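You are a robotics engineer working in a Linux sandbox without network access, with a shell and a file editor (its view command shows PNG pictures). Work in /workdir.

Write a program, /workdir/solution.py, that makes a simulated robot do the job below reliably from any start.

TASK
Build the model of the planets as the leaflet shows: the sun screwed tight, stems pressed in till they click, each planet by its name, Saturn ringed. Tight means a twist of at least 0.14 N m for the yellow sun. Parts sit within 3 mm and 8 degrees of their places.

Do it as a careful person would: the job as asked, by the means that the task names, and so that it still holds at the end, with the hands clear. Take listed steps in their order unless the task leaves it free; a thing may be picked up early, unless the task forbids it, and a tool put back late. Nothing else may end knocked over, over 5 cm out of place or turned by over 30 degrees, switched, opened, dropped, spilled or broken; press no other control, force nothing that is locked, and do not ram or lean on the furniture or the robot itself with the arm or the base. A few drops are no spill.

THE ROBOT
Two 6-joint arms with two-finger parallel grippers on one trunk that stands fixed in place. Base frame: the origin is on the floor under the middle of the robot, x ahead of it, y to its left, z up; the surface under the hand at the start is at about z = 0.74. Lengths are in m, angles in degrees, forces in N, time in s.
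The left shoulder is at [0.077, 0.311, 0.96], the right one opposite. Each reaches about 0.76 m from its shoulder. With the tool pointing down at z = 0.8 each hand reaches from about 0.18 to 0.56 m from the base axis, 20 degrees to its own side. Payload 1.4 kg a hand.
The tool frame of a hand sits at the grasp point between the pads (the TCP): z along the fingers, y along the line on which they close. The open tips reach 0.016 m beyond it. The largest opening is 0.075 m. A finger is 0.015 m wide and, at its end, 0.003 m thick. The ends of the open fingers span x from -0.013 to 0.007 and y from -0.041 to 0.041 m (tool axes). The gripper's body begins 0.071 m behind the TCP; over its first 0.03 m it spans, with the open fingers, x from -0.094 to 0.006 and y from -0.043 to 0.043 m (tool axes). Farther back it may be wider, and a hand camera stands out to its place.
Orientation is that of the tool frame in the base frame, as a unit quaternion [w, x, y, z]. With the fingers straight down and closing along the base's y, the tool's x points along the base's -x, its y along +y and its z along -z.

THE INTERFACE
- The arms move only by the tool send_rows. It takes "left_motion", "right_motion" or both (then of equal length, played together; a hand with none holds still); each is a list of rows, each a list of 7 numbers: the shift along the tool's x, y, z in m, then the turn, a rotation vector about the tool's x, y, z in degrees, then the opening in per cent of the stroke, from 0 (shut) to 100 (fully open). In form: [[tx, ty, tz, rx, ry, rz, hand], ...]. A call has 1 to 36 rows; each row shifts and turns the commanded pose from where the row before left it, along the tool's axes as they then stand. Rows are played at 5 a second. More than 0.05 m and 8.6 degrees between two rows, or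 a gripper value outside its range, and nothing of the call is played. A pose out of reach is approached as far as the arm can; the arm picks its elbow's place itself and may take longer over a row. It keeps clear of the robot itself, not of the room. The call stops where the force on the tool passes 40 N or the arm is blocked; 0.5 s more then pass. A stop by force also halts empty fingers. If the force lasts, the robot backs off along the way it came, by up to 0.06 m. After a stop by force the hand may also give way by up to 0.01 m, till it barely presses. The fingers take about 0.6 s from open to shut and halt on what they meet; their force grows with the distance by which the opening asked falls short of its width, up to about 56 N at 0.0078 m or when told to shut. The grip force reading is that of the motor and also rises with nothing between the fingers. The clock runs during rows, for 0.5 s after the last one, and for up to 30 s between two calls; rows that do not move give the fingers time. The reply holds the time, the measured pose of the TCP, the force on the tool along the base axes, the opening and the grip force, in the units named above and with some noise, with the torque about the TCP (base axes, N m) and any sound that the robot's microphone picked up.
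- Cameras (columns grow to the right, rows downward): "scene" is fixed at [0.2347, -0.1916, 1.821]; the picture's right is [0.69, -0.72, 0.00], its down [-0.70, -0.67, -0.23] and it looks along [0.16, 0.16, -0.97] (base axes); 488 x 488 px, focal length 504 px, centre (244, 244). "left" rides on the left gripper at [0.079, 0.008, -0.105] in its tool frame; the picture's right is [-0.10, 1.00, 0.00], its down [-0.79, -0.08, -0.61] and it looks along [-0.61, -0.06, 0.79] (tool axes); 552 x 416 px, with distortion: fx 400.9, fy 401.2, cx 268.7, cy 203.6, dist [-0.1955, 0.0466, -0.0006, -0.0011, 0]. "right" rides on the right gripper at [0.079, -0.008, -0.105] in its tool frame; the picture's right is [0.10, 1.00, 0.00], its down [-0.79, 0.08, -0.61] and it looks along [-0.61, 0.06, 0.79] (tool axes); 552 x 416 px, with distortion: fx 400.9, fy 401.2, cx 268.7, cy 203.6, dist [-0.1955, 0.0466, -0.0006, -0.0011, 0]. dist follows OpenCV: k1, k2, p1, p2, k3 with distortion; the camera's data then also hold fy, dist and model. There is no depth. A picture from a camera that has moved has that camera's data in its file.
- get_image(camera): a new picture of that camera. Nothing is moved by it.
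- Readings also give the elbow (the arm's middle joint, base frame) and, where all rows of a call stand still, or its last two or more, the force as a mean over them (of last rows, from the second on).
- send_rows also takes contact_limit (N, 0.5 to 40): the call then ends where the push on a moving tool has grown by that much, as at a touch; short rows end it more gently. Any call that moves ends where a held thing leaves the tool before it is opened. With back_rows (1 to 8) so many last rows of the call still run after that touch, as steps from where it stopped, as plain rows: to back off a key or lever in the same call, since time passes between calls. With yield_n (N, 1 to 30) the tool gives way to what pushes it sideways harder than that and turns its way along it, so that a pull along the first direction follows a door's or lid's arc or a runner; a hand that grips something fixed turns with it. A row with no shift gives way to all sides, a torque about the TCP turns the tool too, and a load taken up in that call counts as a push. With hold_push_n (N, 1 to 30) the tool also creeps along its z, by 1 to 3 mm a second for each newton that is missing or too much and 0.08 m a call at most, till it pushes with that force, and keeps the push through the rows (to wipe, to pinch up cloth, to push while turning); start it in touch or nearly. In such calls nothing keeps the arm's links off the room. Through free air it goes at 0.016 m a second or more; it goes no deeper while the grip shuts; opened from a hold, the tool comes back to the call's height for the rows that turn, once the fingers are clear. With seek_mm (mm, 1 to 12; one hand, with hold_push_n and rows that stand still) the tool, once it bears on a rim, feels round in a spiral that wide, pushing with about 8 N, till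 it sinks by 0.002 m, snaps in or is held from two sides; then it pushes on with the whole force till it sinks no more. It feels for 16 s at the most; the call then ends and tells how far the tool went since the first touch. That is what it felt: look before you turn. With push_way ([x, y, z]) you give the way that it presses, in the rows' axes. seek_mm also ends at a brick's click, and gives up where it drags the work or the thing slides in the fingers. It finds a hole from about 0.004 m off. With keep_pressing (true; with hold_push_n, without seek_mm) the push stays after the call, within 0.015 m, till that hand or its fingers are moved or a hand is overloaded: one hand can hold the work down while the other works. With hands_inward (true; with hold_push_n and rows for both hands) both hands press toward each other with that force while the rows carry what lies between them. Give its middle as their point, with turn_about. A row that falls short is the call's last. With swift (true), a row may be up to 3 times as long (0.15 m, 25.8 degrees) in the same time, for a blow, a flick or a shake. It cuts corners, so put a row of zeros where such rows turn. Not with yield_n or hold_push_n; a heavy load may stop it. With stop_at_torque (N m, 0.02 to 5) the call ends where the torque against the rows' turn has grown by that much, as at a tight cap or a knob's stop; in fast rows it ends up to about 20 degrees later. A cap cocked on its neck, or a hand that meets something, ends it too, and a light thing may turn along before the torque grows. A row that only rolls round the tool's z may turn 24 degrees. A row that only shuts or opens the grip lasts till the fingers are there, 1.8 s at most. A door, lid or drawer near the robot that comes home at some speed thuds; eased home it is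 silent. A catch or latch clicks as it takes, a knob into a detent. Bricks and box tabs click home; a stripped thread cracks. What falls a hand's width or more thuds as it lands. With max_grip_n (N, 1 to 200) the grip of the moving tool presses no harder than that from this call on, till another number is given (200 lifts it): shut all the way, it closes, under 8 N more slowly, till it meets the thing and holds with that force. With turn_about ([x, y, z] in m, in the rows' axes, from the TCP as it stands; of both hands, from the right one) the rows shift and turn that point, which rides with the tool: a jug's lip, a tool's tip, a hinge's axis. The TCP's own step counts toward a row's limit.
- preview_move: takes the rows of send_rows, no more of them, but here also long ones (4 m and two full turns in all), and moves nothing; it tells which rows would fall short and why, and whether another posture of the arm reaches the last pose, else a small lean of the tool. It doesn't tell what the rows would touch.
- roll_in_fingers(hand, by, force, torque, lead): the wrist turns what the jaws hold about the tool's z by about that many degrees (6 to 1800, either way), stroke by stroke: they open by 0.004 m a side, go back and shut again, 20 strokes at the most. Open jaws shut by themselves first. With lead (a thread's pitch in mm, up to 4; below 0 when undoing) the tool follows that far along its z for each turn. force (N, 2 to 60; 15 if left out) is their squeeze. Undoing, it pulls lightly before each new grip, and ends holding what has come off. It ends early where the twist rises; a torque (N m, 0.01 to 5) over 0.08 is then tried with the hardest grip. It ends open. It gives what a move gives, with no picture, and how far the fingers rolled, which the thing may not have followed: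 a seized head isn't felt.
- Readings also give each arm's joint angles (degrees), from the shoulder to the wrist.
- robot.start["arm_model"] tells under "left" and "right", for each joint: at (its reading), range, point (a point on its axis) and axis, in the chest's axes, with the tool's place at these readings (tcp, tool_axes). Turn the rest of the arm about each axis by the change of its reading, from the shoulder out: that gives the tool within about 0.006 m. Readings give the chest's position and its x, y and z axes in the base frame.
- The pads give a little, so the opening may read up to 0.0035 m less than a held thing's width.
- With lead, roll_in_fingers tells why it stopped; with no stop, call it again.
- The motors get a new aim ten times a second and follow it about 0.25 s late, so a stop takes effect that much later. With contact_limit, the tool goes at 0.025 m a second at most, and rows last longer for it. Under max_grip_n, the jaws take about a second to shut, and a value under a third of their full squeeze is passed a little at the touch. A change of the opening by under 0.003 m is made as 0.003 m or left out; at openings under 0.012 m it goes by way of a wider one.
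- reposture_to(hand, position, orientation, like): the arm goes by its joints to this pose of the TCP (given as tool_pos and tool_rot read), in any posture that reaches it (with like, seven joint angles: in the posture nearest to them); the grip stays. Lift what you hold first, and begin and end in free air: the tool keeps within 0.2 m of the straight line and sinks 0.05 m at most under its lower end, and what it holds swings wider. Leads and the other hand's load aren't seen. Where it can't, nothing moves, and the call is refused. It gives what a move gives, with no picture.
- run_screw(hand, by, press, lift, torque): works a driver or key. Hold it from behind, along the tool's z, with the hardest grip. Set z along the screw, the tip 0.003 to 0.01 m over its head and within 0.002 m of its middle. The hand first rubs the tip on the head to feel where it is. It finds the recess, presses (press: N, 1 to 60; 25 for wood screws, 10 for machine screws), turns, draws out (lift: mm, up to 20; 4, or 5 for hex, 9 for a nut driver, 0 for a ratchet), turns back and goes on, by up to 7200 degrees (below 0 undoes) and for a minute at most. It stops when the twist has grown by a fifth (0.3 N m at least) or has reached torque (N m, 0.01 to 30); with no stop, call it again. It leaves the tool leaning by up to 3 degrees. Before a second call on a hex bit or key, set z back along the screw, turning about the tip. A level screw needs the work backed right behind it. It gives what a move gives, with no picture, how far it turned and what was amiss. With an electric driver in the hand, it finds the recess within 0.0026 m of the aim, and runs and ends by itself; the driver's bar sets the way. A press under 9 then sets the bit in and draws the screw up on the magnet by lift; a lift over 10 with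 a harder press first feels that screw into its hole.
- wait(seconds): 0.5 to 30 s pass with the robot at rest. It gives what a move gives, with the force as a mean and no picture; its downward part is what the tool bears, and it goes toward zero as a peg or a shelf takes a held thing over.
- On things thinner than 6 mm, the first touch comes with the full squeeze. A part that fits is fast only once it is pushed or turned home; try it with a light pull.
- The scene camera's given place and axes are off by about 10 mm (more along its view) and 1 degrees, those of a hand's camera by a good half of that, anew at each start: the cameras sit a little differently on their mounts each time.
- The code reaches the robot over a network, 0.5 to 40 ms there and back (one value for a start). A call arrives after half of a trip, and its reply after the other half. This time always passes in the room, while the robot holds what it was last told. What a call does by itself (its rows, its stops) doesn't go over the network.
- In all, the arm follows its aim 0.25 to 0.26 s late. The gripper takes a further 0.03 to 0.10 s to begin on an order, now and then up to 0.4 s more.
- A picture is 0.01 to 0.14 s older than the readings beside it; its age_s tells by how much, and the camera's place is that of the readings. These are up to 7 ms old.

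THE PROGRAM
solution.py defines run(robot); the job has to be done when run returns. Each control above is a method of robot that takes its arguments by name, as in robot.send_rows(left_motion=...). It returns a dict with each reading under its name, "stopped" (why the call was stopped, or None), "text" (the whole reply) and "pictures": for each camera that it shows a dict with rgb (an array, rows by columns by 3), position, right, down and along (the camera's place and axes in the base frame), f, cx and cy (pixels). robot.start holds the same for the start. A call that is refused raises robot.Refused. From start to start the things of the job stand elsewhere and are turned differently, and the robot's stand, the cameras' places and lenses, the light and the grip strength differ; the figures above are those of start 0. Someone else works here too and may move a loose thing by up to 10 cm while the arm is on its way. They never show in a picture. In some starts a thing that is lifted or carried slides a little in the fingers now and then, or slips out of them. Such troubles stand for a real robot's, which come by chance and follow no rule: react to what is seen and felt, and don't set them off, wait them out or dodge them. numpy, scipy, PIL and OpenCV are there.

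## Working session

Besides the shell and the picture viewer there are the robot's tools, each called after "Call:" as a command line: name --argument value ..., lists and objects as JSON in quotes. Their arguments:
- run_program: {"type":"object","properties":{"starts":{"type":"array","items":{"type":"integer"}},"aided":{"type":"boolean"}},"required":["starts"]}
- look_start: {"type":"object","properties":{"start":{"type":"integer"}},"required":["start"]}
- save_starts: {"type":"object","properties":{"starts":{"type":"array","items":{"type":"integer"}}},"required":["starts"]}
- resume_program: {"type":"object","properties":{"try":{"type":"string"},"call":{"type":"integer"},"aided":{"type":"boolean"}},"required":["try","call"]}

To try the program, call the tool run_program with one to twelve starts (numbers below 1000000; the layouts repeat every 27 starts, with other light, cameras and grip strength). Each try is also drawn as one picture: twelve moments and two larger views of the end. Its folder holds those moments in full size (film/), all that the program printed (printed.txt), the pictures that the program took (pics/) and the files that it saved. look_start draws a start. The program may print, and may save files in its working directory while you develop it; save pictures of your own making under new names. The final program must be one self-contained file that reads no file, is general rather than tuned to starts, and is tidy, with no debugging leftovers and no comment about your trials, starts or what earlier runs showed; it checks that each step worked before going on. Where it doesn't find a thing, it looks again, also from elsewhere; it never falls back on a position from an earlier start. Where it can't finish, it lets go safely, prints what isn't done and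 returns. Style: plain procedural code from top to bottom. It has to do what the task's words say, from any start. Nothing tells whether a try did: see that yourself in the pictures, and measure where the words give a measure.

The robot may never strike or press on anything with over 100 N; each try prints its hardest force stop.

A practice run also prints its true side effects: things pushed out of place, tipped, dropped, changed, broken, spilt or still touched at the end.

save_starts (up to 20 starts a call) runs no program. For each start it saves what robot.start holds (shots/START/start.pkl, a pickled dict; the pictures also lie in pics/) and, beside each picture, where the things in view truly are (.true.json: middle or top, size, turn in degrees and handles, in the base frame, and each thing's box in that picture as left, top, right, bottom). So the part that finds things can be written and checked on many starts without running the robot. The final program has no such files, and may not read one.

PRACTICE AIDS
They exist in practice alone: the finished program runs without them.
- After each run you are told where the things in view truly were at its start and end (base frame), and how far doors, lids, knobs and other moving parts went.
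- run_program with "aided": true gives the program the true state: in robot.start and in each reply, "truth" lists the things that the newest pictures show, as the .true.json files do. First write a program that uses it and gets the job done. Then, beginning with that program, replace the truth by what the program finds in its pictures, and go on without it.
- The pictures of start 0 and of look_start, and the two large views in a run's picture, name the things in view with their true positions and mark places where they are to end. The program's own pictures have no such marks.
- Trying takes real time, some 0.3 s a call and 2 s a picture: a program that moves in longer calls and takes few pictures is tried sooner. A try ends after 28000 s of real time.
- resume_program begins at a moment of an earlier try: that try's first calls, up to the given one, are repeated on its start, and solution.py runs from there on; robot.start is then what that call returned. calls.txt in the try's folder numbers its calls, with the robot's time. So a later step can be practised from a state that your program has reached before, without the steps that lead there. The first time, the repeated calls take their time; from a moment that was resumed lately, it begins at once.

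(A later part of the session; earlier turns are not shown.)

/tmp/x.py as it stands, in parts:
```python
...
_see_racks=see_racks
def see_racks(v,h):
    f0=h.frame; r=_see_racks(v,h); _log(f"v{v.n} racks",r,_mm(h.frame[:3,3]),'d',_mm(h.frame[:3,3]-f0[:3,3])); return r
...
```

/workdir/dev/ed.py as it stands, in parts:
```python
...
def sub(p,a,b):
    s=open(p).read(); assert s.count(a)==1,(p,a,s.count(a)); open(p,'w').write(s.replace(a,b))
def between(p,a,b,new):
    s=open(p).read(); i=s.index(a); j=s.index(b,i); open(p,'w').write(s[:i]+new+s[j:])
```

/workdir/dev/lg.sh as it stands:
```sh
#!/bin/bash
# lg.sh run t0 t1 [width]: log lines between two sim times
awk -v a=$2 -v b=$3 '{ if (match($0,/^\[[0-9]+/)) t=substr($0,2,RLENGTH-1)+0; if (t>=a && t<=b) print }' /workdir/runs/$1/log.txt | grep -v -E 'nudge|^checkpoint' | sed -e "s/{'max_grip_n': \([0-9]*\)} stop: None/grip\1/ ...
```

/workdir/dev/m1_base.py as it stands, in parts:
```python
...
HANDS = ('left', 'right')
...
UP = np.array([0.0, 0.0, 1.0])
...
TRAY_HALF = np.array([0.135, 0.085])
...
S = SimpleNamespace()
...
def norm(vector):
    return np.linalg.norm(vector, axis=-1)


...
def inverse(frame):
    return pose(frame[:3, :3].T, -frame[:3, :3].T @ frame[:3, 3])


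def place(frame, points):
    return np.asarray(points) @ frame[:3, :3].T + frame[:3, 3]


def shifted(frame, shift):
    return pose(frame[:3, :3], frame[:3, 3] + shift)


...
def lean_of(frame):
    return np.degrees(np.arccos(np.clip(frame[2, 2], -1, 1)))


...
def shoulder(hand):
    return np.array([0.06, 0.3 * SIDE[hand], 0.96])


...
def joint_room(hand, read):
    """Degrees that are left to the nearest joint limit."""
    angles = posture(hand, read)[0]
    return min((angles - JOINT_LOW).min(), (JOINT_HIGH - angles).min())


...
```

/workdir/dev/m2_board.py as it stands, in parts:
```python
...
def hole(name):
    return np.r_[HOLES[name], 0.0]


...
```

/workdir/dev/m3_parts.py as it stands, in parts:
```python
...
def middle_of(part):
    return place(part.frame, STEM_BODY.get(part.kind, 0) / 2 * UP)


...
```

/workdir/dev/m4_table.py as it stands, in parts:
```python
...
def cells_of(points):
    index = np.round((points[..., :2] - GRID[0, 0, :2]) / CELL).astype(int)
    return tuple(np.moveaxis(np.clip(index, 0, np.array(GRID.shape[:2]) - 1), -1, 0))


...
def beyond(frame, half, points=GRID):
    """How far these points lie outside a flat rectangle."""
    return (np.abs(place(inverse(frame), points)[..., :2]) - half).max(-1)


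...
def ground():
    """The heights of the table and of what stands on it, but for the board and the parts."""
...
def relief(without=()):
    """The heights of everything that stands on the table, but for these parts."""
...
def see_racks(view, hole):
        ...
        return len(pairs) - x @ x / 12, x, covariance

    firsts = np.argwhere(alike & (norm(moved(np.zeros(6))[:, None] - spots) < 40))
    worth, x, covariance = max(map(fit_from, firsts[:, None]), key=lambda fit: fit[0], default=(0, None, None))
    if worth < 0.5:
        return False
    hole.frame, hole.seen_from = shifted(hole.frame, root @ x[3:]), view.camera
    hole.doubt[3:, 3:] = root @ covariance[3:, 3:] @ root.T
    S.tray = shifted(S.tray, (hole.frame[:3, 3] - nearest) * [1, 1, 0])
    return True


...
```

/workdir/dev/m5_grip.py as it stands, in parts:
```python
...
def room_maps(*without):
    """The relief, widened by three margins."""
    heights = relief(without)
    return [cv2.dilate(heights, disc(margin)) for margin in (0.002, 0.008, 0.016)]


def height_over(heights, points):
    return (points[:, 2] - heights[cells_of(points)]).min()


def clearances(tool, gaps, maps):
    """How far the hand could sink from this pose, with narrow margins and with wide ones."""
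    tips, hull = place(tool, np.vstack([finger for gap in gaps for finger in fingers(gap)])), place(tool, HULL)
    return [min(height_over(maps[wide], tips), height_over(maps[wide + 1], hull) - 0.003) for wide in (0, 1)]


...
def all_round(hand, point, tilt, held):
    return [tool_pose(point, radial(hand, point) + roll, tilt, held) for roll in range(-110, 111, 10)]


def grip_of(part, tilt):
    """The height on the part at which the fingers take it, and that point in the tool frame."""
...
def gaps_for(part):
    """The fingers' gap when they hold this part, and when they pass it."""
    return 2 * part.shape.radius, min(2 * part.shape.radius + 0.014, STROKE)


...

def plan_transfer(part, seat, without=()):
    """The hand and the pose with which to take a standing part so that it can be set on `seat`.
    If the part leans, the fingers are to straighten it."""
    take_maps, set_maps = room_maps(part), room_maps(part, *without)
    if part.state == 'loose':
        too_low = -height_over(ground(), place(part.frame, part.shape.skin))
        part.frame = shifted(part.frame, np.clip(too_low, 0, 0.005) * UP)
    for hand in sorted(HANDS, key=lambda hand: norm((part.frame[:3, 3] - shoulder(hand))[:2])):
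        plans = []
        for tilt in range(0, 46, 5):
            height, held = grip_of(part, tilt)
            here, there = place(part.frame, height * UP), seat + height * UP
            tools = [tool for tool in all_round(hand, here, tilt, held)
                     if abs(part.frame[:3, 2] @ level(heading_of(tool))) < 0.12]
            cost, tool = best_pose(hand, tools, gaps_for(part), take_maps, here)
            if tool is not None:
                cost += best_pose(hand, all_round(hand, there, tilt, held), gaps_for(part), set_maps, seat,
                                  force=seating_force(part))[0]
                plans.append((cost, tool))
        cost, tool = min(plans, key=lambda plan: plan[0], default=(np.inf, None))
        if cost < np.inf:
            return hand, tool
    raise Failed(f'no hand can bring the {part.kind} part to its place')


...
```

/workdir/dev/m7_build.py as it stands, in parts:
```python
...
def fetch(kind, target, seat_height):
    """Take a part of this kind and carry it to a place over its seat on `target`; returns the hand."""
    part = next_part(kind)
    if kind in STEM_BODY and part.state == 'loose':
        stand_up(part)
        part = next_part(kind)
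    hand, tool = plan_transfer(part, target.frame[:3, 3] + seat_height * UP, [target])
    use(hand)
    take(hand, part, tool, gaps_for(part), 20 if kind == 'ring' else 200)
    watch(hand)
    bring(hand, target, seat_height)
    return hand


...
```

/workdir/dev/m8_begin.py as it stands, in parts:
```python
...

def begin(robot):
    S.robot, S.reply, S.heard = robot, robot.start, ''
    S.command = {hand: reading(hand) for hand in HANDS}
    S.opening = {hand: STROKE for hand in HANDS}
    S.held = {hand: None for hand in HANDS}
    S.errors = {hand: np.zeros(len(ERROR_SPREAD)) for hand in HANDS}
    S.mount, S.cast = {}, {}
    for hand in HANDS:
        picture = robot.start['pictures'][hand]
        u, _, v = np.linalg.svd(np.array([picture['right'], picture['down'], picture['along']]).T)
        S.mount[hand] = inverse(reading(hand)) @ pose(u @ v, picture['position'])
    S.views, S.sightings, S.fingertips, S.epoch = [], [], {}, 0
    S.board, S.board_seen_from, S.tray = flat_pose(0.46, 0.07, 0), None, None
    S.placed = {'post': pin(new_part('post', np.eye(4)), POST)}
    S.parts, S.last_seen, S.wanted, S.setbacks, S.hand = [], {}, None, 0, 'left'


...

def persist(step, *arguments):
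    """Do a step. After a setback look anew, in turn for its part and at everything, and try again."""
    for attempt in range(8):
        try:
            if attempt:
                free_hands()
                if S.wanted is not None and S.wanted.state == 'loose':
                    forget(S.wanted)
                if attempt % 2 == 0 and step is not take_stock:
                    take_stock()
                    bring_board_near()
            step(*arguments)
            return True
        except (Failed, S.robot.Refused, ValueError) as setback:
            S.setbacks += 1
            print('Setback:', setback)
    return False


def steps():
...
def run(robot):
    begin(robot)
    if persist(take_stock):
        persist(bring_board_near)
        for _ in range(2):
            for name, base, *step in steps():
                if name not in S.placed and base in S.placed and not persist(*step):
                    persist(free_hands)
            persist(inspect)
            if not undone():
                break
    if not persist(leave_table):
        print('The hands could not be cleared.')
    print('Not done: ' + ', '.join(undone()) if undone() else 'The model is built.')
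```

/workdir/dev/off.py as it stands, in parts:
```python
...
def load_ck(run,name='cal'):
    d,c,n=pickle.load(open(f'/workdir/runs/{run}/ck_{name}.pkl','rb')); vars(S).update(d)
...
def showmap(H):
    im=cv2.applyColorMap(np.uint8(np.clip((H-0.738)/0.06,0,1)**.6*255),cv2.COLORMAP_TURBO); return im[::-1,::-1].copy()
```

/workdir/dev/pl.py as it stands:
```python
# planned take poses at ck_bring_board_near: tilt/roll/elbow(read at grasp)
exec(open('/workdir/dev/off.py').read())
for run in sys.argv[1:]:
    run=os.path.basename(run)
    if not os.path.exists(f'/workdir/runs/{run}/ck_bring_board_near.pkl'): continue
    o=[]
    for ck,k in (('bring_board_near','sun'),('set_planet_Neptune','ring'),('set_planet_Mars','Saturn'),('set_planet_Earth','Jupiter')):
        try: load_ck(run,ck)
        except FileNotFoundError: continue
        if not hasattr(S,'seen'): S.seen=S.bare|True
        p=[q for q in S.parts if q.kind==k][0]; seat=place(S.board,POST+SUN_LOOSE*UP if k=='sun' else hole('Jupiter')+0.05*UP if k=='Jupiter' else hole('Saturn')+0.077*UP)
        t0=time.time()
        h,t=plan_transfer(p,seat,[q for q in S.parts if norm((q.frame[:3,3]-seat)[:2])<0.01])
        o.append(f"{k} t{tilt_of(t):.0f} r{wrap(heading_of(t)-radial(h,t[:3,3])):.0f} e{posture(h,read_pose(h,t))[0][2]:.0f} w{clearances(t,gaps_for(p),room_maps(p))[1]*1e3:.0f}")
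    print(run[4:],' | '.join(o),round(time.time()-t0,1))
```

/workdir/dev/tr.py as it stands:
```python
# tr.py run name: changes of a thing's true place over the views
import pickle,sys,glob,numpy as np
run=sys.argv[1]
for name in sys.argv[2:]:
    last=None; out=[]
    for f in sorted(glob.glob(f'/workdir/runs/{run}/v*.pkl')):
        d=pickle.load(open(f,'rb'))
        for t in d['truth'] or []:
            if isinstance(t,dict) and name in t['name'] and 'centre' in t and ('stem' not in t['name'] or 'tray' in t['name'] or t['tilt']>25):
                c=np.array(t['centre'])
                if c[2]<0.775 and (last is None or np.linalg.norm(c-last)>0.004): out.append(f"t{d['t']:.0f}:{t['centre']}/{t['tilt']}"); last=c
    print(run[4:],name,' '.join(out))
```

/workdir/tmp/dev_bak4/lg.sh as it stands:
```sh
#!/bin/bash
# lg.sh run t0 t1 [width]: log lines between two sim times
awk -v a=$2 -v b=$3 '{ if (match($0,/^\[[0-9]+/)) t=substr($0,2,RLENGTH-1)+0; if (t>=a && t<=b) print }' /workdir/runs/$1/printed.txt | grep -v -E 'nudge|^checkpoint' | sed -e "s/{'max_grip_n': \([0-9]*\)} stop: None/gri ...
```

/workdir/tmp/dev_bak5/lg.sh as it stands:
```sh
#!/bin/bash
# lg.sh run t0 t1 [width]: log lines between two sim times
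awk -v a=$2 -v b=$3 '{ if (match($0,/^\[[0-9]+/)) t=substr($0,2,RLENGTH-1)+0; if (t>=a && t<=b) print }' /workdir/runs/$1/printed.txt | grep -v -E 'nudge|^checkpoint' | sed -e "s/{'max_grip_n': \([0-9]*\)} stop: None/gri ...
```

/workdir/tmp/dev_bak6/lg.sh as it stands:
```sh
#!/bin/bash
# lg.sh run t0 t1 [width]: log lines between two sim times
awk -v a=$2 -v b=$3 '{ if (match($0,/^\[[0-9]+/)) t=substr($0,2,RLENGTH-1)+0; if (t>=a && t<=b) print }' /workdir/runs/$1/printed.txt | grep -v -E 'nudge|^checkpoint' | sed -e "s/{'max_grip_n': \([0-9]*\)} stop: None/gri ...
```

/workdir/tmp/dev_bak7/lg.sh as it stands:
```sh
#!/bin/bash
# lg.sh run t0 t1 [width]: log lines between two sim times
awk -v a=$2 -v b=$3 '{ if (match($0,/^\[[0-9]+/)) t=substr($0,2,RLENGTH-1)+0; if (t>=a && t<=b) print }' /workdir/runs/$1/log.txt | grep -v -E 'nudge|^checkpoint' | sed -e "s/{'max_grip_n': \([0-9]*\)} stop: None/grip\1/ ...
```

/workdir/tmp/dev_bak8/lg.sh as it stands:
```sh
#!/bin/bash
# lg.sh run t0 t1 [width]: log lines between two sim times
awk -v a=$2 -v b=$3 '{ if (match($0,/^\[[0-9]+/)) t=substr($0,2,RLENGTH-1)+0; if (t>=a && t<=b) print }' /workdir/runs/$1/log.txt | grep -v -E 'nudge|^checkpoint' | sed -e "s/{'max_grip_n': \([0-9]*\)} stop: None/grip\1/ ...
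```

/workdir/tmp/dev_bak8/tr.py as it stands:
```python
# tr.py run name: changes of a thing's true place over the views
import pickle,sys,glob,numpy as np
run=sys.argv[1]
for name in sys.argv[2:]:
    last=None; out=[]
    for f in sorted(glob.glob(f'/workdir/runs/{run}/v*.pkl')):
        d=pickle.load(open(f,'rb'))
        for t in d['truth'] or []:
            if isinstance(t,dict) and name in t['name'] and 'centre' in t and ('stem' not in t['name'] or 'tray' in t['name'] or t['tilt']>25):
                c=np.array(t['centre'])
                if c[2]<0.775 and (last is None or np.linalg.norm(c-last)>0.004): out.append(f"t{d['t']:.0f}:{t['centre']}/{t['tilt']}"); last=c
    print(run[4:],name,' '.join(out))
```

```bash
cd /workdir/dev; cat > /tmp/t.py <<'E'
exec(open('/workdir/dev/off.py').read())
ims=[]
for run in ('044_start135','050_start176','049_start169'):
    load_ck(run,'set_planet_Neptune')
    if not hasattr(S,'seen'): S.seen=S.bare|True
    p=[q for q in S.parts if q.kind=='ring'][0]; maps=room_maps(p); here=p.frame[:3,3]; print(run,here,lean_of(p.frame),place(inverse(S.tray),here),height_over(ground(), place(p.frame, p.shape.skin)))
    here=here+np.clip(-height_over(ground(), place(p.frame, p.shape.skin)),0,0.005)*UP
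    for tilt in (20,30,40):
        print(tilt,[ (round(clearances(t,gaps_for(p),maps)[0]*1e3),round(joint_room('left',t))) for t in all_round('left',here,tilt,grip_of(p,tilt)[1])[6:-6]])
    i,j=cells_of(here); ims.append(cv2.resize(showmap(relief()[i-50:i+50,j-50:j+50]),None,fx=4,fy=4,interpolation=0))
cv2.imwrite('/workdir/tmp/a.png',np.hstack(ims))
E
python3 /tmp/t.py;  grep -E "ring" ../runs/044_start135/log.txt | grep -v -E "bring|parts" | head -8 | cut -c1-150
```

```text
044_start135 [0.6337 0.3656 0.7548] 1.16942857857429 [ 0.1086  0.0389 -0.0022] -0.0006768335362429267
20 [(-5, -15), (-3, -10), (-7, -6), (-7, 2), (-7, 8), (-7, 9), (-7, 8), (-3, 2), (-3, -6), (-5, -10), (-5, -15)]
30 [(-5, 22), (-3, 32), (-7, 38), (-7, 42), (-7, 44), (-7, 45), (-7, 44), (-1, 42), (-5, 38), (-5, 32), (-5, 22)]
40 [(-16, 40), (-16, 50), (-7, 56), (-7, 60), (-7, 63), (-7, 63), (-7, 63), (-1, 60), (-5, 56), (-5, 50), (-5, 40)]
050_start176 [0.6193 0.5175 0.7567] 0.6742640592536937 [ 0.0989  0.0445 -0.0003] 0.0013769189393251224
20 [(-3, -33), (-5, -28), (-5, -24), (-5, -22), (-5, -20), (-5, -19), (-1, -20), (2, -22), (-1, -24), (-3, -28), (-5, -33)]
30 [(-3, -12), (-5, 7), (-5, 21), (-5, 27), (-5, 30), (-5, 31), (0, 30), (2, 27), (-1, 21), (-3, 7), (-5, -12)]
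40 [(-7, 24), (-5, 37), (-5, 45), (-5, 50), (-5, 53), (-3, 54), (2, 53), (3, 50), (-1, 45), (-3, 37), (-5, 24)]
049_start169 [0.6217 0.4127 0.7569] 0.46760901709826336 [ 0.1063  0.0368 -0.0001] 0.0016654040536222547
20 [(-2, -11), (0, -7), (-5, 5), (-5, 12), (-5, 15), (-5, 16), (-5, 15), (-1, 12), (-3, 5), (-3, -7), (-3, -11)]
30 [(-1, 26), (2, 35), (-5, 41), (-5, 44), (-5, 47), (-5, 47), (-5, 47), (1, 44), (-3, 41), (-3, 35), (-3, 26)]
40 [(-15, 43), (-15, 52), (-5, 58), (-5, 62), (-5, 64), (-5, 64), (-5, 64), (1, 62), (-3, 58), (-3, 52), (-3, 43)]
[1342 c1045] v237 ring/loose ok q0.81 s0.71 at[625. 361.2 757.9] d[ 7.3 -3.3 -6. ] lean0.8 intool[23.3 -4.2 46.9]
[1345 c1048] v238 ring/loose ok q0.78 s1.00 at[623. 361.3 760.1] d[ 0.9 0.4 -2.8] lean0.5 intool[ 4.5 0.7 22.5]
[1352 c1057] FAILED the fingers did not get down to the ring part take<take<fetch<set_ring<traced
[1367 c1067] v240 ring/loose ok q0.89 s0.97 at[622.9 363.1 759.2] d[-0.8 -0.7 -0.2] lean0.8 intool[20.7 -0. 55.9]
[1369 c1070] v241 ring/loose ok q0.82 s1.00 at[622.8 361.5 759.1] d[-0.8 -1.2 0.5] lean0.9 intool[ 5.4 -1.1 28.6]
[1381 c1082] TOOK ring left tilt30 room31
[1381 c1083] v242 ring/held q0.90/0.89 s0.89 d[-0.3 -0.2 0.3] lean1.1 intool[-4.6 -0.2 10.9] gap0.0571
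[1386 c1085] v243 ring/held q0.83/0.84 s0.90 d[-0. -0.  0.1] lean29.4 intool[-4.6 -0.3 11. ] gap0.0571
```

```bash
cd /workdir/dev; python3 - <<'E'
exec(open('/workdir/dev/ed.py').read())
p='m4_table.py'
sub(p,"""    S.tray = shifted(S.tray, (hole.frame[:3, 3] - nearest) * [1, 1, 0])
""","""    shift_tray((hole.frame[:3, 3] - nearest) * [1, 1, 0])
""")
sub(p,'''def see_racks(''','''def shift_tray(shift):
    """Note that the tray of the stems has moved, with all that stands in it."""
    for part in S.parts:
        if part.state == 'racked' or part.kind in ('sun', 'ring') and beyond(S.tray, TRAY_HALF, middle_of(part)) < 0:
            part.frame = shifted(part.frame, shift)
    S.tray = shifted(S.tray, shift)


def see_racks(''')
p='m5_grip.py'
between(p,'def plan_transfer','        plans = []','''def plan_transfer(part, seat, target):
    """The hand and the pose with which to take a standing part so that it can be set on `seat`.
    If the part leans, the fingers are to straighten it; at worst their tips may come down on a rim."""
    if part.state == 'loose':
        too_low = -height_over(ground(), place(part.frame, part.shape.skin))
        part.frame = shifted(part.frame, np.clip(too_low, 0, 0.005) * UP)
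    hands = sorted(HANDS, key=lambda hand: norm((part.frame[:3, 3] - shoulder(hand))[:2]))
    for give, hand in product((0, 0.005), hands):
        take_maps, set_maps = [heights - give for heights in room_maps(part)], room_maps(part, target)
''')
sub('m7_build.py',"seat_height * UP, [target])","seat_height * UP, target)")
p='m8_begin.py'
sub(p,"""def begin(robot):""","""PATIENCE = 6000


def begin(robot):""")
sub(p,"""            print('Setback:', setback)
    return False""","""            print('Setback:', setback)
            if attempt and out_of_time():
                break
    return False""")
sub(p,"""def persist(""","""def out_of_time():
    return S.reply['t'] > PATIENCE


def persist(""")
sub(p,"if name not in S.placed and base in S.placed and not persist(*step):","if name not in S.placed and base in S.placed and not out_of_time() and not persist(*step):")
E
sed -i 's/\[q for q in S.parts if norm((q.frame\[:3,3\]-seat)\[:2\])<0.01\])/[q for q in S.parts if norm((q.frame[:3,3]-seat)[:2])<0.01][-1])/' pl.py; python3 pl.py ../runs/044_start135
cat xlib.py xlog.py xfull.py > /tmp/x.py; ./build.sh /tmp/x.py
```

```text
start135 sun t25 r0 e51 w7 | ring t30 r30 e56 w-5 | Saturn t30 r0 e51 w4 | Jupiter t35 r0 e56 w2 0.5
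2578 ../solution.py
```

Call:
run_program --starts '[175,177,179,181,183,184]' --aided true

```text
start 175: the program ran to its end; ended at 2450 s after 2156 calls; force stops 1, the hardest at 40 N; side effects: none; picture: runs/052_start175/film.png
truly, at the start (base frame, m): planet board middle [0.441, -0.134, 0.77], turned 26.0 degrees; grey planet middle [0.505, -0.45, 0.754], turned -90.0 degrees; cream planet middle [0.44, -0.37, 0.757], turned -90.0 degrees; blue planet middle [0.573, -0.45, 0.757], turned -90.0 degrees; red planet middle [0.505, -0.37, 0.755], turned -90.0 degrees; orange planet middle [0.645, -0.37, 0.766], turned -90.0 degrees; planet ring middle [0.632, 0.228, 0.755], turned -88.0 degrees; beige planet middle [0.645, -0.45, 0.762], turned -90.0 degrees; teal planet middle [0.44, -0.45, 0.76], turned -90.0 degrees; purple planet middle [0.573, -0.37, 0.759], turned -90.0 degrees; short silver stem middle [0.438, 0.139, 0.771], turned -88.0 degrees; long gold stem middle [0.435, 0.209, 0.786], turned -88.0 degrees; short silver stem middle [0.483, 0.141, 0.771], turned -88.0 degrees; long gold stem middle [0.48, 0.211, 0.786], turned -88.0 degrees; short silver stem middle [0.528, 0.143, 0.771], turned -88.0 degrees; long gold stem middle [0.525, 0.213, 0.786], turned -88.0 degrees
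truly, at the end (base frame, m): planet board middle [0.332, 0.075, 0.776], turned -1.0 degrees; grey planet middle [0.505, -0.45, 0.754], turned -90.0 degrees; cream planet middle [0.44, -0.37, 0.757], turned -90.0 degrees; blue planet middle [0.573, -0.45, 0.757], turned -90.0 degrees; red planet middle [0.505, -0.37, 0.755], turned -90.0 degrees; orange planet middle [0.645, -0.37, 0.766], turned -90.0 degrees; planet ring middle [0.645, 0.246, 0.755], turned -89.0 degrees; beige planet middle [0.645, -0.45, 0.762], turned -90.0 degrees; teal planet middle [0.44, -0.45, 0.76], turned -90.0 degrees; purple planet middle [0.573, -0.37, 0.759], turned -90.0 degrees; short silver stem middle [0.449, 0.163, 0.771], turned -80.0 degrees; short silver stem middle [0.493, 0.164, 0.771], turned -104.0 degrees; short silver stem middle [0.539, 0.165, 0.771], turned -77.0 degrees; long gold stem middle [0.521, 0.313, 0.746], turned 125.0 degrees; short silver stem middle [0.584, 0.166, 0.771], turned -88.0 degrees; stem tray middle [0.553, 0.206, 0.748], turned -89.0 degrees
Setback: the left arm did not get through: stopped in row 8 (left hand): the held thing left the tool; the commanded pose is now the measured one
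Setback: the left arm did not get through: stopped in row 7 (left hand): the force on the tool passed its limit at 40 N (the readings are from after the stop); the commanded pose is now the measured one
Setback: the stem for Venus did not click
Setback: the left arm did not get through: out of reach
Setback: the loose stem is not where it was
Setback: the loose stem cannot be taken where it lies
Setback: the long part did not go into its place
Setback: the long part is not where it was
Setback: the long part is not where it was
ABORT

start 177: the program ran to its end; ended at 2802 s after 2042 calls; force stops 0; side effects: none; picture: runs/052_start177/film.png
truly, at the start (base frame, m): planet board middle [0.451, 0.116, 0.77], turned -165.0 degrees; grey planet middle [0.493, -0.17, 0.754], turned -94.0 degrees; cream planet middle [0.433, -0.086, 0.757], turned -94.0 degrees; blue planet middle [0.561, -0.174, 0.757], turned -94.0 degrees; red planet middle [0.498, -0.09, 0.755], turned -94.0 degrees; orange planet middle [0.638, -0.099, 0.766], turned -94.0 degrees; planet ring middle [0.632, 0.51, 0.755], turned -90.0 degrees; beige planet middle [0.633, -0.179, 0.762], turned -94.0 degrees; teal planet middle [0.428, -0.166, 0.76], turned -94.0 degrees; purple planet middle [0.566, -0.094, 0.759], turned -94.0 degrees; short silver stem middle [0.358, 0.415, 0.746], turned -155.0 degrees; long gold stem middle [0.435, 0.5, 0.786], turned -90.0 degrees; short silver stem middle [0.48, 0.43, 0.771], turned -90.0 degrees; long gold stem middle [0.48, 0.5, 0.786], turned -90.0 degrees; short silver stem middle [0.525, 0.43, 0.771], turned -90.0 degrees; long gold stem middle [0.525, 0.5, 0.786], turned -90.0 degrees
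truly, at the end (base frame, m): planet board middle [0.367, 0.106, 0.77], turned -152.0 degrees; grey planet middle [0.418, 0.178, 0.8], turned -87.0 degrees; cream planet middle [0.437, 0.092, 0.833], turned -56.0 degrees; blue planet middle [0.372, 0.153, 0.803], turned -51.0 degrees; red planet middle [0.388, 0.067, 0.831], turned -74.0 degrees; orange planet middle [0.313, 0.122, 0.812], turned 16.0 degrees; planet ring middle [0.327, 0.034, 0.838], turned -173.0 degrees; beige planet middle [0.327, 0.033, 0.838], turned -55.0 degrees; teal planet middle [0.247, 0.087, 0.806], turned -50.0 degrees; purple planet middle [0.263, -0.001, 0.835], turned -60.0 degrees; short silver stem middle [0.247, 0.087, 0.775], turned -85.0 degrees; long gold stem middle [0.437, 0.092, 0.79], turned -148.0 degrees; short silver stem middle [0.417, 0.178, 0.775], turned -125.0 degrees; long gold stem middle [0.389, 0.066, 0.79], turned -150.0 degrees; short silver stem middle [0.371, 0.154, 0.775], turned -129.0 degrees; long gold stem middle [0.327, 0.033, 0.79], turned -157.0 degrees
Setback: the short part is not where it was
Setback: the short part is not where it was
Setback: the short part was missed
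Setback: Saturn is not in its place
Setback: the Saturn part was not found
Setback: the Saturn part was not found
Setback: the Saturn part was not found
Setback: the Saturn part was not found
ABORT

start 179: the program ran to its end; ended at 1532 s after 1181 calls; force stops 0; side effects: none; picture: runs/052_start179/film.png
truly, at the start (base frame, m): planet board middle [0.468, 0.049, 0.77], turned -161.0 degrees; cream planet middle [0.44, -0.17, 0.757], turned -90.0 degrees; blue planet middle [0.573, -0.25, 0.757], turned -90.0 degrees; red planet middle [0.505, -0.17, 0.755], turned -90.0 degrees; orange planet middle [0.645, -0.17, 0.766], turned -90.0 degrees; planet ring middle [0.632, 0.41, 0.755], turned -90.0 degrees; beige planet middle [0.645, -0.25, 0.762], turned -90.0 degrees; teal planet middle [0.44, -0.25, 0.76], turned -90.0 degrees; purple planet middle [0.573, -0.17, 0.759], turned -90.0 degrees; short silver stem middle [0.314, 0.292, 0.746], turned 72.0 degrees; long gold stem middle [0.435, 0.4, 0.786], turned -90.0 degrees; short silver stem middle [0.48, 0.33, 0.771], turned -90.0 degrees; long gold stem middle [0.48, 0.4, 0.786], turned -90.0 degrees; short silver stem middle [0.525, 0.33, 0.771], turned -90.0 degrees; long gold stem middle [0.525, 0.4, 0.786], turned -90.0 degrees; short silver stem middle [0.57, 0.33, 0.771], turned -90.0 degrees
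truly, at the end (base frame, m): planet board middle [0.398, 0.047, 0.77], turned -134.0 degrees; grey planet middle [0.422, 0.131, 0.8], turned -48.0 degrees; cream planet middle [0.468, 0.056, 0.833], turned -69.0 degrees; blue planet middle [0.386, 0.093, 0.803], turned -74.0 degrees; red planet middle [0.43, 0.016, 0.831], turned -64.0 degrees; orange planet middle [0.341, 0.045, 0.812], turned -60.0 degrees; planet ring middle [0.381, -0.034, 0.838], turned 180.0 degrees; beige planet middle [0.382, -0.034, 0.838], turned -57.0 degrees; teal planet middle [0.289, -0.009, 0.806], turned -45.0 degrees; purple planet middle [0.332, -0.087, 0.835], turned -115.0 degrees; long gold stem middle [0.468, 0.056, 0.79], turned -137.0 degrees; short silver stem middle [0.422, 0.131, 0.775], turned -172.0 degrees; long gold stem middle [0.43, 0.016, 0.79], turned -142.0 degrees; short silver stem middle [0.387, 0.094, 0.775], turned -130.0 degrees; long gold stem middle [0.382, -0.035, 0.79], turned -150.0 degrees; long gold stem middle [0.332, -0.087, 0.79], turned -158.0 degrees
The model is built.

start 181: the program ran to its end; ended at 1820 s after 1326 calls; force stops 0; side effects: none; picture: runs/052_start181/film.png
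truly, at the start (base frame, m): planet board middle [0.492, 0.139, 0.77], turned -173.0 degrees; grey planet middle [0.501, -0.251, 0.754], turned -90.0 degrees; cream planet middle [0.436, -0.171, 0.757], turned -90.0 degrees; blue planet middle [0.569, -0.251, 0.757], turned -90.0 degrees; red planet middle [0.501, -0.171, 0.755], turned -90.0 degrees; orange planet middle [0.641, -0.171, 0.766], turned -90.0 degrees; planet ring middle [0.632, 0.41, 0.755], turned -90.0 degrees; beige planet middle [0.641, -0.251, 0.762], turned -90.0 degrees; teal planet middle [0.436, -0.251, 0.76], turned -90.0 degrees; purple planet middle [0.569, -0.171, 0.759], turned -90.0 degrees; short silver stem middle [0.291, 0.3, 0.746], turned -12.0 degrees; long gold stem middle [0.435, 0.4, 0.786], turned -90.0 degrees; short silver stem middle [0.48, 0.33, 0.771], turned -90.0 degrees; long gold stem middle [0.48, 0.4, 0.786], turned -90.0 degrees; short silver stem middle [0.525, 0.33, 0.771], turned -90.0 degrees; long gold stem middle [0.525, 0.4, 0.786], turned -90.0 degrees
truly, at the end (base frame, m): planet board middle [0.389, 0.123, 0.77], turned -167.0 degrees; grey planet middle [0.455, 0.179, 0.8], turned -25.0 degrees; cream planet middle [0.453, 0.091, 0.833], turned -63.0 degrees; blue planet middle [0.405, 0.168, 0.803], turned -81.0 degrees; red planet middle [0.398, 0.079, 0.831], turned -58.0 degrees; orange planet middle [0.341, 0.153, 0.812], turned 8.0 degrees; planet ring middle [0.331, 0.064, 0.838], turned -174.0 degrees; beige planet middle [0.33, 0.064, 0.838], turned -42.0 degrees; teal planet middle [0.267, 0.136, 0.806], turned -30.0 degrees; purple planet middle [0.26, 0.047, 0.835], turned -52.0 degrees; short silver stem middle [0.268, 0.136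, 0.775], turned 111.0 degrees; long gold stem middle [0.452, 0.092, 0.79], turned -131.0 degrees; short silver stem middle [0.456, 0.18, 0.775], turned -112.0 degrees; long gold stem middle [0.399, 0.079, 0.79], turned -136.0 degrees; short silver stem middle [0.405, 0.168, 0.775], turned -115.0 degrees; long gold stem middle [0.331, 0.063, 0.79], turned -142.0 degrees
Setback: the hand was stopped at the sun
Setback: the hand was stopped at the sun
Setback: the fingers did not get down to the Jupiter part
The model is built.

start 183: the program ran to its end; ended at 1601 s after 1206 calls; force stops 0; side effects: none; picture: runs/052_start183/film.png
truly, at the start (base frame, m): planet board middle [0.458, 0.071, 0.77], turned 159.0 degrees; grey planet middle [0.496, -0.329, 0.754], turned -93.0 degrees; cream planet middle [0.436, -0.245, 0.757], turned -93.0 degrees; blue planet middle [0.564, -0.333, 0.757], turned -93.0 degrees; red planet middle [0.501, -0.249, 0.755], turned -93.0 degrees; orange planet middle [0.64, -0.257, 0.766], turned -93.0 degrees; planet ring middle [0.632, 0.36, 0.755], turned -90.0 degrees; beige planet middle [0.636, -0.337, 0.762], turned -93.0 degrees; teal planet middle [0.431, -0.325, 0.76], turned -93.0 degrees; purple planet middle [0.568, -0.253, 0.759], turned -93.0 degrees; short silver stem middle [0.361, 0.284, 0.746], turned 149.0 degrees; long gold stem middle [0.435, 0.35, 0.786], turned -90.0 degrees; short silver stem middle [0.48, 0.28, 0.771], turned -90.0 degrees; long gold stem middle [0.48, 0.35, 0.786], turned -90.0 degrees; short silver stem middle [0.525, 0.28, 0.771], turned -90.0 degrees; long gold stem middle [0.525, 0.35, 0.786], turned -90.0 degrees
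truly, at the end (base frame, m): planet board middle [0.349, 0.015, 0.77], turned 107.0 degrees; grey planet middle [0.41, -0.047, 0.8], turned -52.0 degrees; cream planet middle [0.322, -0.051, 0.833], turned -57.0 degrees; blue planet middle [0.395, 0.003, 0.803], turned -46.0 degrees; red planet middle [0.306, 0.002, 0.831], turned -46.0 degrees; orange planet middle [0.375, 0.065, 0.812], turned -47.0 degrees; planet ring middle [0.285, 0.07, 0.838], turned 179.0 degrees; beige planet middle [0.285, 0.069, 0.838], turned -16.0 degrees; teal planet middle [0.353, 0.137, 0.806], turned -32.0 degrees; purple planet middle [0.264, 0.138, 0.835], turned -61.0 degrees; short silver stem middle [0.353, 0.137, 0.775], turned 135.0 degrees; long gold stem middle [0.322, -0.05, 0.79], turned -151.0 degrees; short silver stem middle [0.41, -0.047, 0.775], turned -110.0 degrees; long gold stem middle [0.306, 0.002, 0.79], turned -146.0 degrees; short silver stem middle [0.395, 0.003, 0.775], turned -127.0 degrees; long gold stem middle [0.285, 0.069, 0.79], turned -141.0 degrees
The model is built.

start 184: the program ran to its end; ended at 1821 s after 1399 calls; force stops 0; side effects: none; picture: runs/052_start184/film.png
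truly, at the start (base frame, m): planet board middle [0.486, 0.172, 0.77], turned 92.0 degrees; grey planet middle [0.505, -0.15, 0.754], turned -90.0 degrees; cream planet middle [0.44, -0.07, 0.757], turned -90.0 degrees; blue planet middle [0.573, -0.15, 0.757], turned -90.0 degrees; red planet middle [0.505, -0.07, 0.755], turned -90.0 degrees; orange planet middle [0.645, -0.07, 0.766], turned -90.0 degrees; planet ring middle [0.632, 0.51, 0.755], turned -90.0 degrees; beige planet middle [0.645, -0.15, 0.762], turned -90.0 degrees; teal planet middle [0.44, -0.15, 0.76], turned -90.0 degrees; purple planet middle [0.573, -0.07, 0.759], turned -90.0 degrees; short silver stem middle [0.345, 0.451, 0.746], turned 87.0 degrees; long gold stem middle [0.435, 0.5, 0.786], turned -90.0 degrees; short silver stem middle [0.48, 0.43, 0.771], turned -90.0 degrees; long gold stem middle [0.48, 0.5, 0.786], turned -90.0 degrees; short silver stem middle [0.525, 0.43, 0.771], turned -90.0 degrees; long gold stem middle [0.525, 0.5, 0.786], turned -90.0 degrees
truly, at the end (base frame, m): planet board middle [0.335, 0.023, 0.77], turned 74.0 degrees; grey planet middle [0.351, -0.063, 0.8], turned -48.0 degrees; cream planet middle [0.276, -0.018, 0.833], turned -7.0 degrees; red planet middle [0.291, 0.035, 0.831], turned -62.0 degrees; orange planet middle [0.384, 0.051, 0.812], turned -26.0 degrees; planet ring middle [0.309, 0.103, 0.838], turned -160.0 degrees; beige planet middle [0.31, 0.102, 0.838], turned -42.0 degrees; teal planet middle [0.404, 0.122, 0.806], turned -51.0 degrees; purple planet middle [0.33, 0.172, 0.835], turned -53.0 degrees; short silver stem middle [0.405, 0.122, 0.775], turned -157.0 degrees; long gold stem middle [0.276, -0.018, 0.79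], turned -178.0 degrees; long gold stem middle [0.291, 0.035, 0.79], turned -169.0 degrees; short silver stem middle [0.366, -0.013, 0.775], turned -153.0 degrees; long gold stem middle [0.311, 0.102, 0.79], turned -154.0 degrees; short silver stem middle [0.384, 0.05, 0.775], turned -143.0 degrees; long gold stem middle [0.33, 0.172, 0.79], turned -139.0 degrees
The model is built.
```

```bash
cd /workdir; grep -E "FAILED|DONE|GAVE|TOOK|DRAG|stop: [^N]| parts |travel" runs/052_start175/log.txt | awk '{t=substr($1,2)+0; if (t>480) print}' | sed -e 's/  */ /g' | cut -c1-190 | head -50; python3 dev/tr.py 052_start175 "planet board" | cut -c1-900
```

```text
[590 c387] DONE screw_sun 361 s, wall 677
[596 c389] travel l [422.4 215.7 864.5] head-13 tilt15 room51
[604 c397] TOOK long left tilt15 room59
[608 c399] travel l [267.1 103.5 952.6] head-43 tilt0 room18
[610 c401] l {} stop: stopped in row 8 (left hand): the held thing left the tool; the commanded pose is now the measured one F [-0.4, -0.4, 0.6] gap 0.0 tool [315.7 58.7 868.4] tilt15.6 cmd-
[610 c401] FAILED the left arm did not get through: stopped in row 8 (left hand): the held thing left the tool; the commanded pose is now the measured one travel<travel<bring<fetch<set_stem
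[622 c410] travel l [467.4 217.8 864.5] head-11 tilt15 room46
[631 c420] TOOK long left tilt15 room54
[635 c422] travel l [265.6 103.7 951.6] head-44 tilt0 room18
[638 c425] travel l [313.2 58.3 861.1] head-44 tilt15 room53
[721 c536] travel l [280.9 90.9 950.9] head-43 tilt0 room18
[723 c538] travel l [293. 79.9 950.9] head-43 tilt0 room17
[727 c541] l {} stop: stopped in row 7 (left hand): the force on the tool passed its limit at 40 N (the readings are from after the stop); the commanded pose is now the measured one F [0.5, 
[727 c541] FAILED the left arm did not get through: stopped in row 7 (left hand): the force on the tool passed its limit at 40 N (the readings are from after the stop); the commanded pose is
[728 c543] FAILED there is no free hole in the racks empty_rack_hole<set_aside<free_hands<persist<persist
[735 c546] travel l [287.7 239. 821.6] head-15 tilt15 room33
[817 c600] board [391.8 -22.7 760.8] -8.2 parts post[261 -4 761] sun[261 -4 816] long[518 219 787] long[563 222 786] short[431 145 773] short[476 147 772] short[520 150 773] short[567 151 77
[844 c602] travel l [512.8 219.6 864.4] head-10 tilt15 room40
[856 c615] TOOK long left tilt15 room48
[860 c617] travel l [292.4 78.7 951.6] head-44 tilt0 room16
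[867 c623] travel l [341.1 32.4 862.4] head-44 tilt15 room46
[946 c711] FAILED the stem for Venus did not click set_stem<traced<persist<persist<run
[955 c715] travel l [413.8 218.8 877.7] head-13 tilt34 room49
[986 c753] travel l [414.3 219.7 879.4] head-13 tilt24 room61
[1159 c992] FAILED the long part did not go into its place insert<insert<put_in_rack<set_aside<free_hands
[1165 c995] travel l [330.9 372.8 821.6] head15 tilt15 room43
[1176 c1002] travel l [557.6 223.3 863.9] head-9 tilt15 room29
[1187 c1015] TOOK long left tilt15 room39
[1191 c1017] travel l [275.8 94.4 951.6] head-44 tilt0 room18
[1197 c1021] FAILED the left arm did not get through: out of reach travel<travel<bring<fetch<set_stem
[1201 c1023] FAILED there is no free hole in the racks empty_rack_hole<set_aside<free_hands<persist<persist
[1209 c1026] travel l [306.3 366.7 822.3] head15 tilt15 room38
[1292 c1081] board [376.3 -5.3 760.1] -7.1 parts post[245 11 760] sun[245 11 816] short[431 145 772] short[476 147 772] short[520 150 773] short[566 151 772] ring[624 234 756] long[317 377 7
[1318 c1082] travel l [426.7 214.6 790.6] head-13 tilt0 room42
[1325 c1084] travel l [316.5 377.6 783.3] head-76 tilt0 room33
[1329 c1086] travel l [316. 377.3 783.3] head-46 tilt0 room48
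[1336 c1088] travel l [316.5 375.6 783.3] head74 tilt0 room48
[1340 c1090] travel l [317. 375.6 783.3] head104 tilt0 room42
[1344 c1092] travel l [317.4 375.9 783.3] head134 tilt0 room12
[1354 c1094] travel l [323.7 377.5 805.3] head14 tilt0 room51
[1367 c1109] TOOK long left tilt0 room53
[1374 c1111] travel l [296.7 408.1 772.4] head-65 tilt0 room36
[1388 c1118] travel l [290.9 409.1 780.1] head-4 tilt0 room48
[1392 c1120] travel l [291. 408.6 780.1] head26 tilt0 room49
[1396 c1122] travel l [291.3 408.2 780.1] head56 tilt0 room48
[1396 c1123] FAILED the loose stem is not where it was examine<take_lying<stand_up<fetch<set_stem
[1408 c1131] travel l [426.7 214.6 790.6] head-13 tilt0 room42
[1415 c1133] travel l [326.7 245.3 786.5] head-113 tilt0 room24
[1419 c1135] travel l [326.2 245.4 786.5] head-83 tilt0 room47
[1422 c1137] travel l [325.7 245.2 786.5] head-53 tilt0 room51
start175 planet board t10:[0.441, -0.134, 0.77]/0 t191:[0.45, -0.073, 0.77]/0 t211:[0.413, -0.019, 0.77]/0 t229:[0.372, -0.003, 0.77]/0 t686:[0.37, 0.004, 0.77]/0 t710:[0.384, -0.012, 0.77]/0 t721:[0.398, -0.027, 0.77]/0 t872:[0.391, -0.019, 0.77]/0 t874:[0.382, -0.01, 0.77]/0 t1713:[0.38, -0.002, 0.77]/0 t1729:[0.374, -0.012, 0.77]/0 t1734:[0.368, -0.025, 0.77]/0 t1767:[0.356, -0.014, 0.771]/0 t1768:[0.353, -0.01, 0.771]/0 t1780:[0.348, -0.008, 0.77]/0 t1782:[0.344, -0.006, 0.77]/0 t1789:[0.325, 0.005, 0.771]/0 t1793:[0.32, 0.017, 0.774]/3 t1813:[0.322, 0.012, 0.77]/0 t1862:[0.318, 0.016, 0.774]/3
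```

View /workdir/runs/052_start175/film.png

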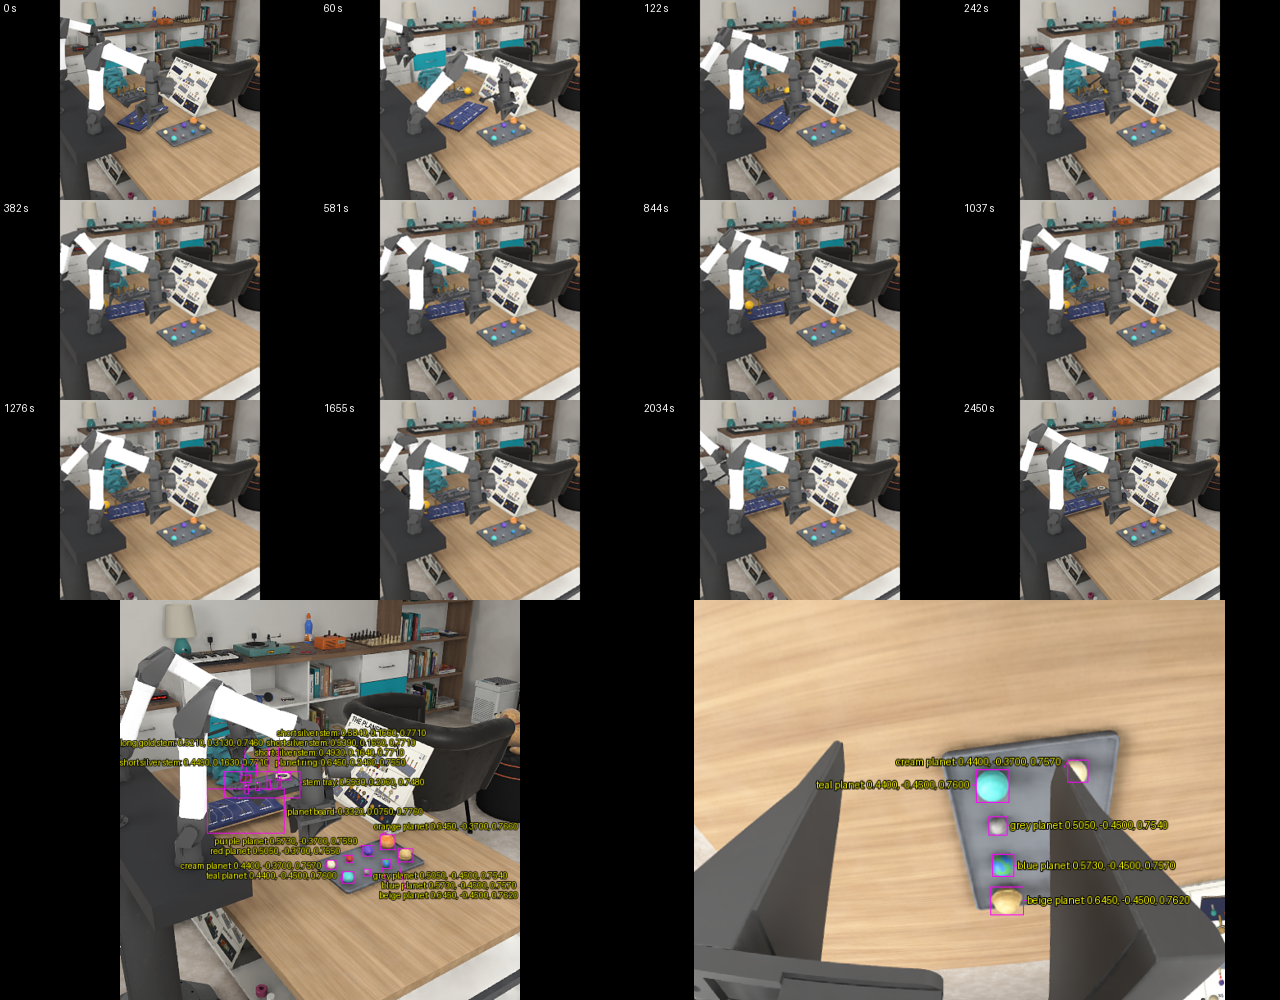

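```bash
cd /workdir; ls -l --time-style=full-iso runs/052_*/log.txt runs/052_start175/v001.pkl runs/052_*/film.png | awk '{print $7,$9}' | cut -c1-8,19-; grep -h DONE runs/052_start177/log.txt | tail -3; dev/lg.sh 052_start175 596 660 150 | sed 's/  */ /g' | head -30
```

```text
00:00:00 runs/052_start175/film.png
15:17:14 runs/052_start175/log.txt
14:05:41 runs/052_start175/v001.pkl
00:00:00 runs/052_start177/film.png
14:58:30 runs/052_start177/log.txt
00:00:00 runs/052_start179/film.png
14:38:27 runs/052_start179/log.txt
00:00:00 runs/052_start181/film.png
14:44:32 runs/052_start181/log.txt
00:00:00 runs/052_start183/film.png
14:39:42 runs/052_start183/log.txt
00:00:00 runs/052_start184/film.png
14:45:06 runs/052_start184/log.txt
[2024 c1541] DONE set_planet_Jupiter 47 s, wall 2513
[2068 c1582] DONE set_planet_Uranus 45 s, wall 2581
[2157 c1624] DONE inspect 88 s, wall 2656
[596 c389] travel l [422.4 215.7 864.5] head-13 tilt15 room51
[596 c390] v81 long/racked ok q0.85 s1.00 at[428.4 216.4 755.9] d[-0.1 1.6 1.2] lean0.5 intool[ 21.4 2. 105.7]
[598 c392] v82 long/racked ok q0.85 s1.00 at[428.3 216. 756.4] d[-0.1 -0.4 -0.4] lean0.5 intool[15.5 0.4 76.1]
[600 c394] l grip200 F [-0.7, 0.0, 0.8] gap 0.0172 tool [423.1 216.3 814.1] tilt15.0 cmd-read [-0.1 0.6 -0.4]
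[601 c395] l grip200 F [-0.4, -0.9, 1.0] gap 0.0106 tool [423.3 216.8 814.1] tilt15.0 cmd-read [-0.3 0.1 -0.4]
[604 c397] TOOK long left tilt15 room59
[604 c398] v83 long/held q0.86/0.86 s0.62 d[-0. 0.1 -0.2] lean0.6 intool[10. 0.1 57. ] gap0.0108
[608 c399] travel l [267.1 103.5 952.6] head-43 tilt0 room18
[608 c400] v84 long/held q0.79/0.78 s0.62 d[-0.3 0. 0.4] lean14.8 intool[ 9.8 0.1 57.4] gap0.0108
[610 c401] l {} stop: stopped in row 8 (left hand): the held thing left the tool; the commanded pose is now the measured one F [-0.4, -0.4, 0.6] gap 0
[610 c401] FAILED the left arm did not get through: stopped in row 8 (left hand): the held thing left the tool; the commanded pose is now the measured
[612 c403] l grip200 F [0.3, 0.5, -0.1] gap 0.015 tool [316. 58.9 868.5] tilt15.6 cmd-read [-0.3 -0.2 -0.1]
[613 c404] l grip200 F [0.4, 0.3, 0.7] gap 0.027 tool [316.1 59. 868.5] tilt15.6 cmd-read [-0.4 -0.3 -0.1]
[617 c407] r grip200 F [-1.7, 0.3, 0.1] gap 0.075 tool [ 273.8 -456.1 949. ] tilt5.1 cmd-read [-1. -1. 0.1]
[622 c410] travel l [467.4 217.8 864.5] head-11 tilt15 room46
[622 c411] v85 long/racked ok q0.87 s1.00 at[473.9 216.8 756.2] d[-1. -0. 1.2] lean0.5 intool[ 22.6 1.6 106.7]
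[624 c413] v86 long/racked ok q0.90 s1.00 at[474.7 217.6 755.5] d[-0.4 1. 0.9] lean0.6 intool[14.5 1.4 78.1]
[626 c415] l grip200 F [-2.7, -0.1, 1.0] gap 0.0169 tool [467.8 217.8 812.5] tilt14.8 cmd-read [1.6 0.5 0.4]
[629 c418] l grip200 F [-1.3, 0.4, 0.1] gap 0.0106 tool [469.6 218.5 812.8] tilt14.9 cmd-read [ 2. -0.3 1.3]
[631 c420] TOOK long left tilt15 room54
[631 c421] v87 long/held q0.81/0.83 s0.59 d[-0. 0.1 -0.8] lean1.2 intool[ 9.8 0.1 56. ] gap0.0106
[635 c422] travel l [265.6 103.7 951.6] head-44 tilt0 room18
[635 c423] v88 long/held q0.83/0.83 s0.59 d[-0.2 0.1 0.3] lean14.9 intool[ 9.6 0.2 56.3] gap0.0106
[638 c425] travel l [313.2 58.3 861.1] head-44 tilt15 room53
[638 c426] v89 long/held q0.73/0.76 s0.59 d[ 0.1 -0.4 -0.1] lean0.3 intool[ 9.7 -0.2 56.2] gap0.0106
[638 c426] v89 hole/placed ok q0.56 s1.00 at[317.3 53.2 759.8] d[0.2 0.1 0. ] lean0.0 intool[19.7 -1.6 99.2]
[640 c428] v90 long/held q0.83/0.83 s0.59 d[ 0. -0.1 -0.1] lean0.2 intool[ 9.7 -0.3 56.1] gap0.0106
[640 c428] v90 hole/placed ok q0.58 s1.00 at[317.5 52.8 759.7] d[0.2 0.1 0. ] lean0.0 intool[18.9 0.2 91.6]
[642 c430] v91 long/held q0.84/0.70 s0.60 d[-0. -0. -0.] lean1.0 intool[ 9.7 -0.3 56.1] gap0.0106
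[642 c430] v91 hole/placed ok q0.85 s0.27 at[317.7 53.1 759.9] d[0.1 0. 0. ] lean0.0 intool[ 9.6 -1.2 77.1]
```

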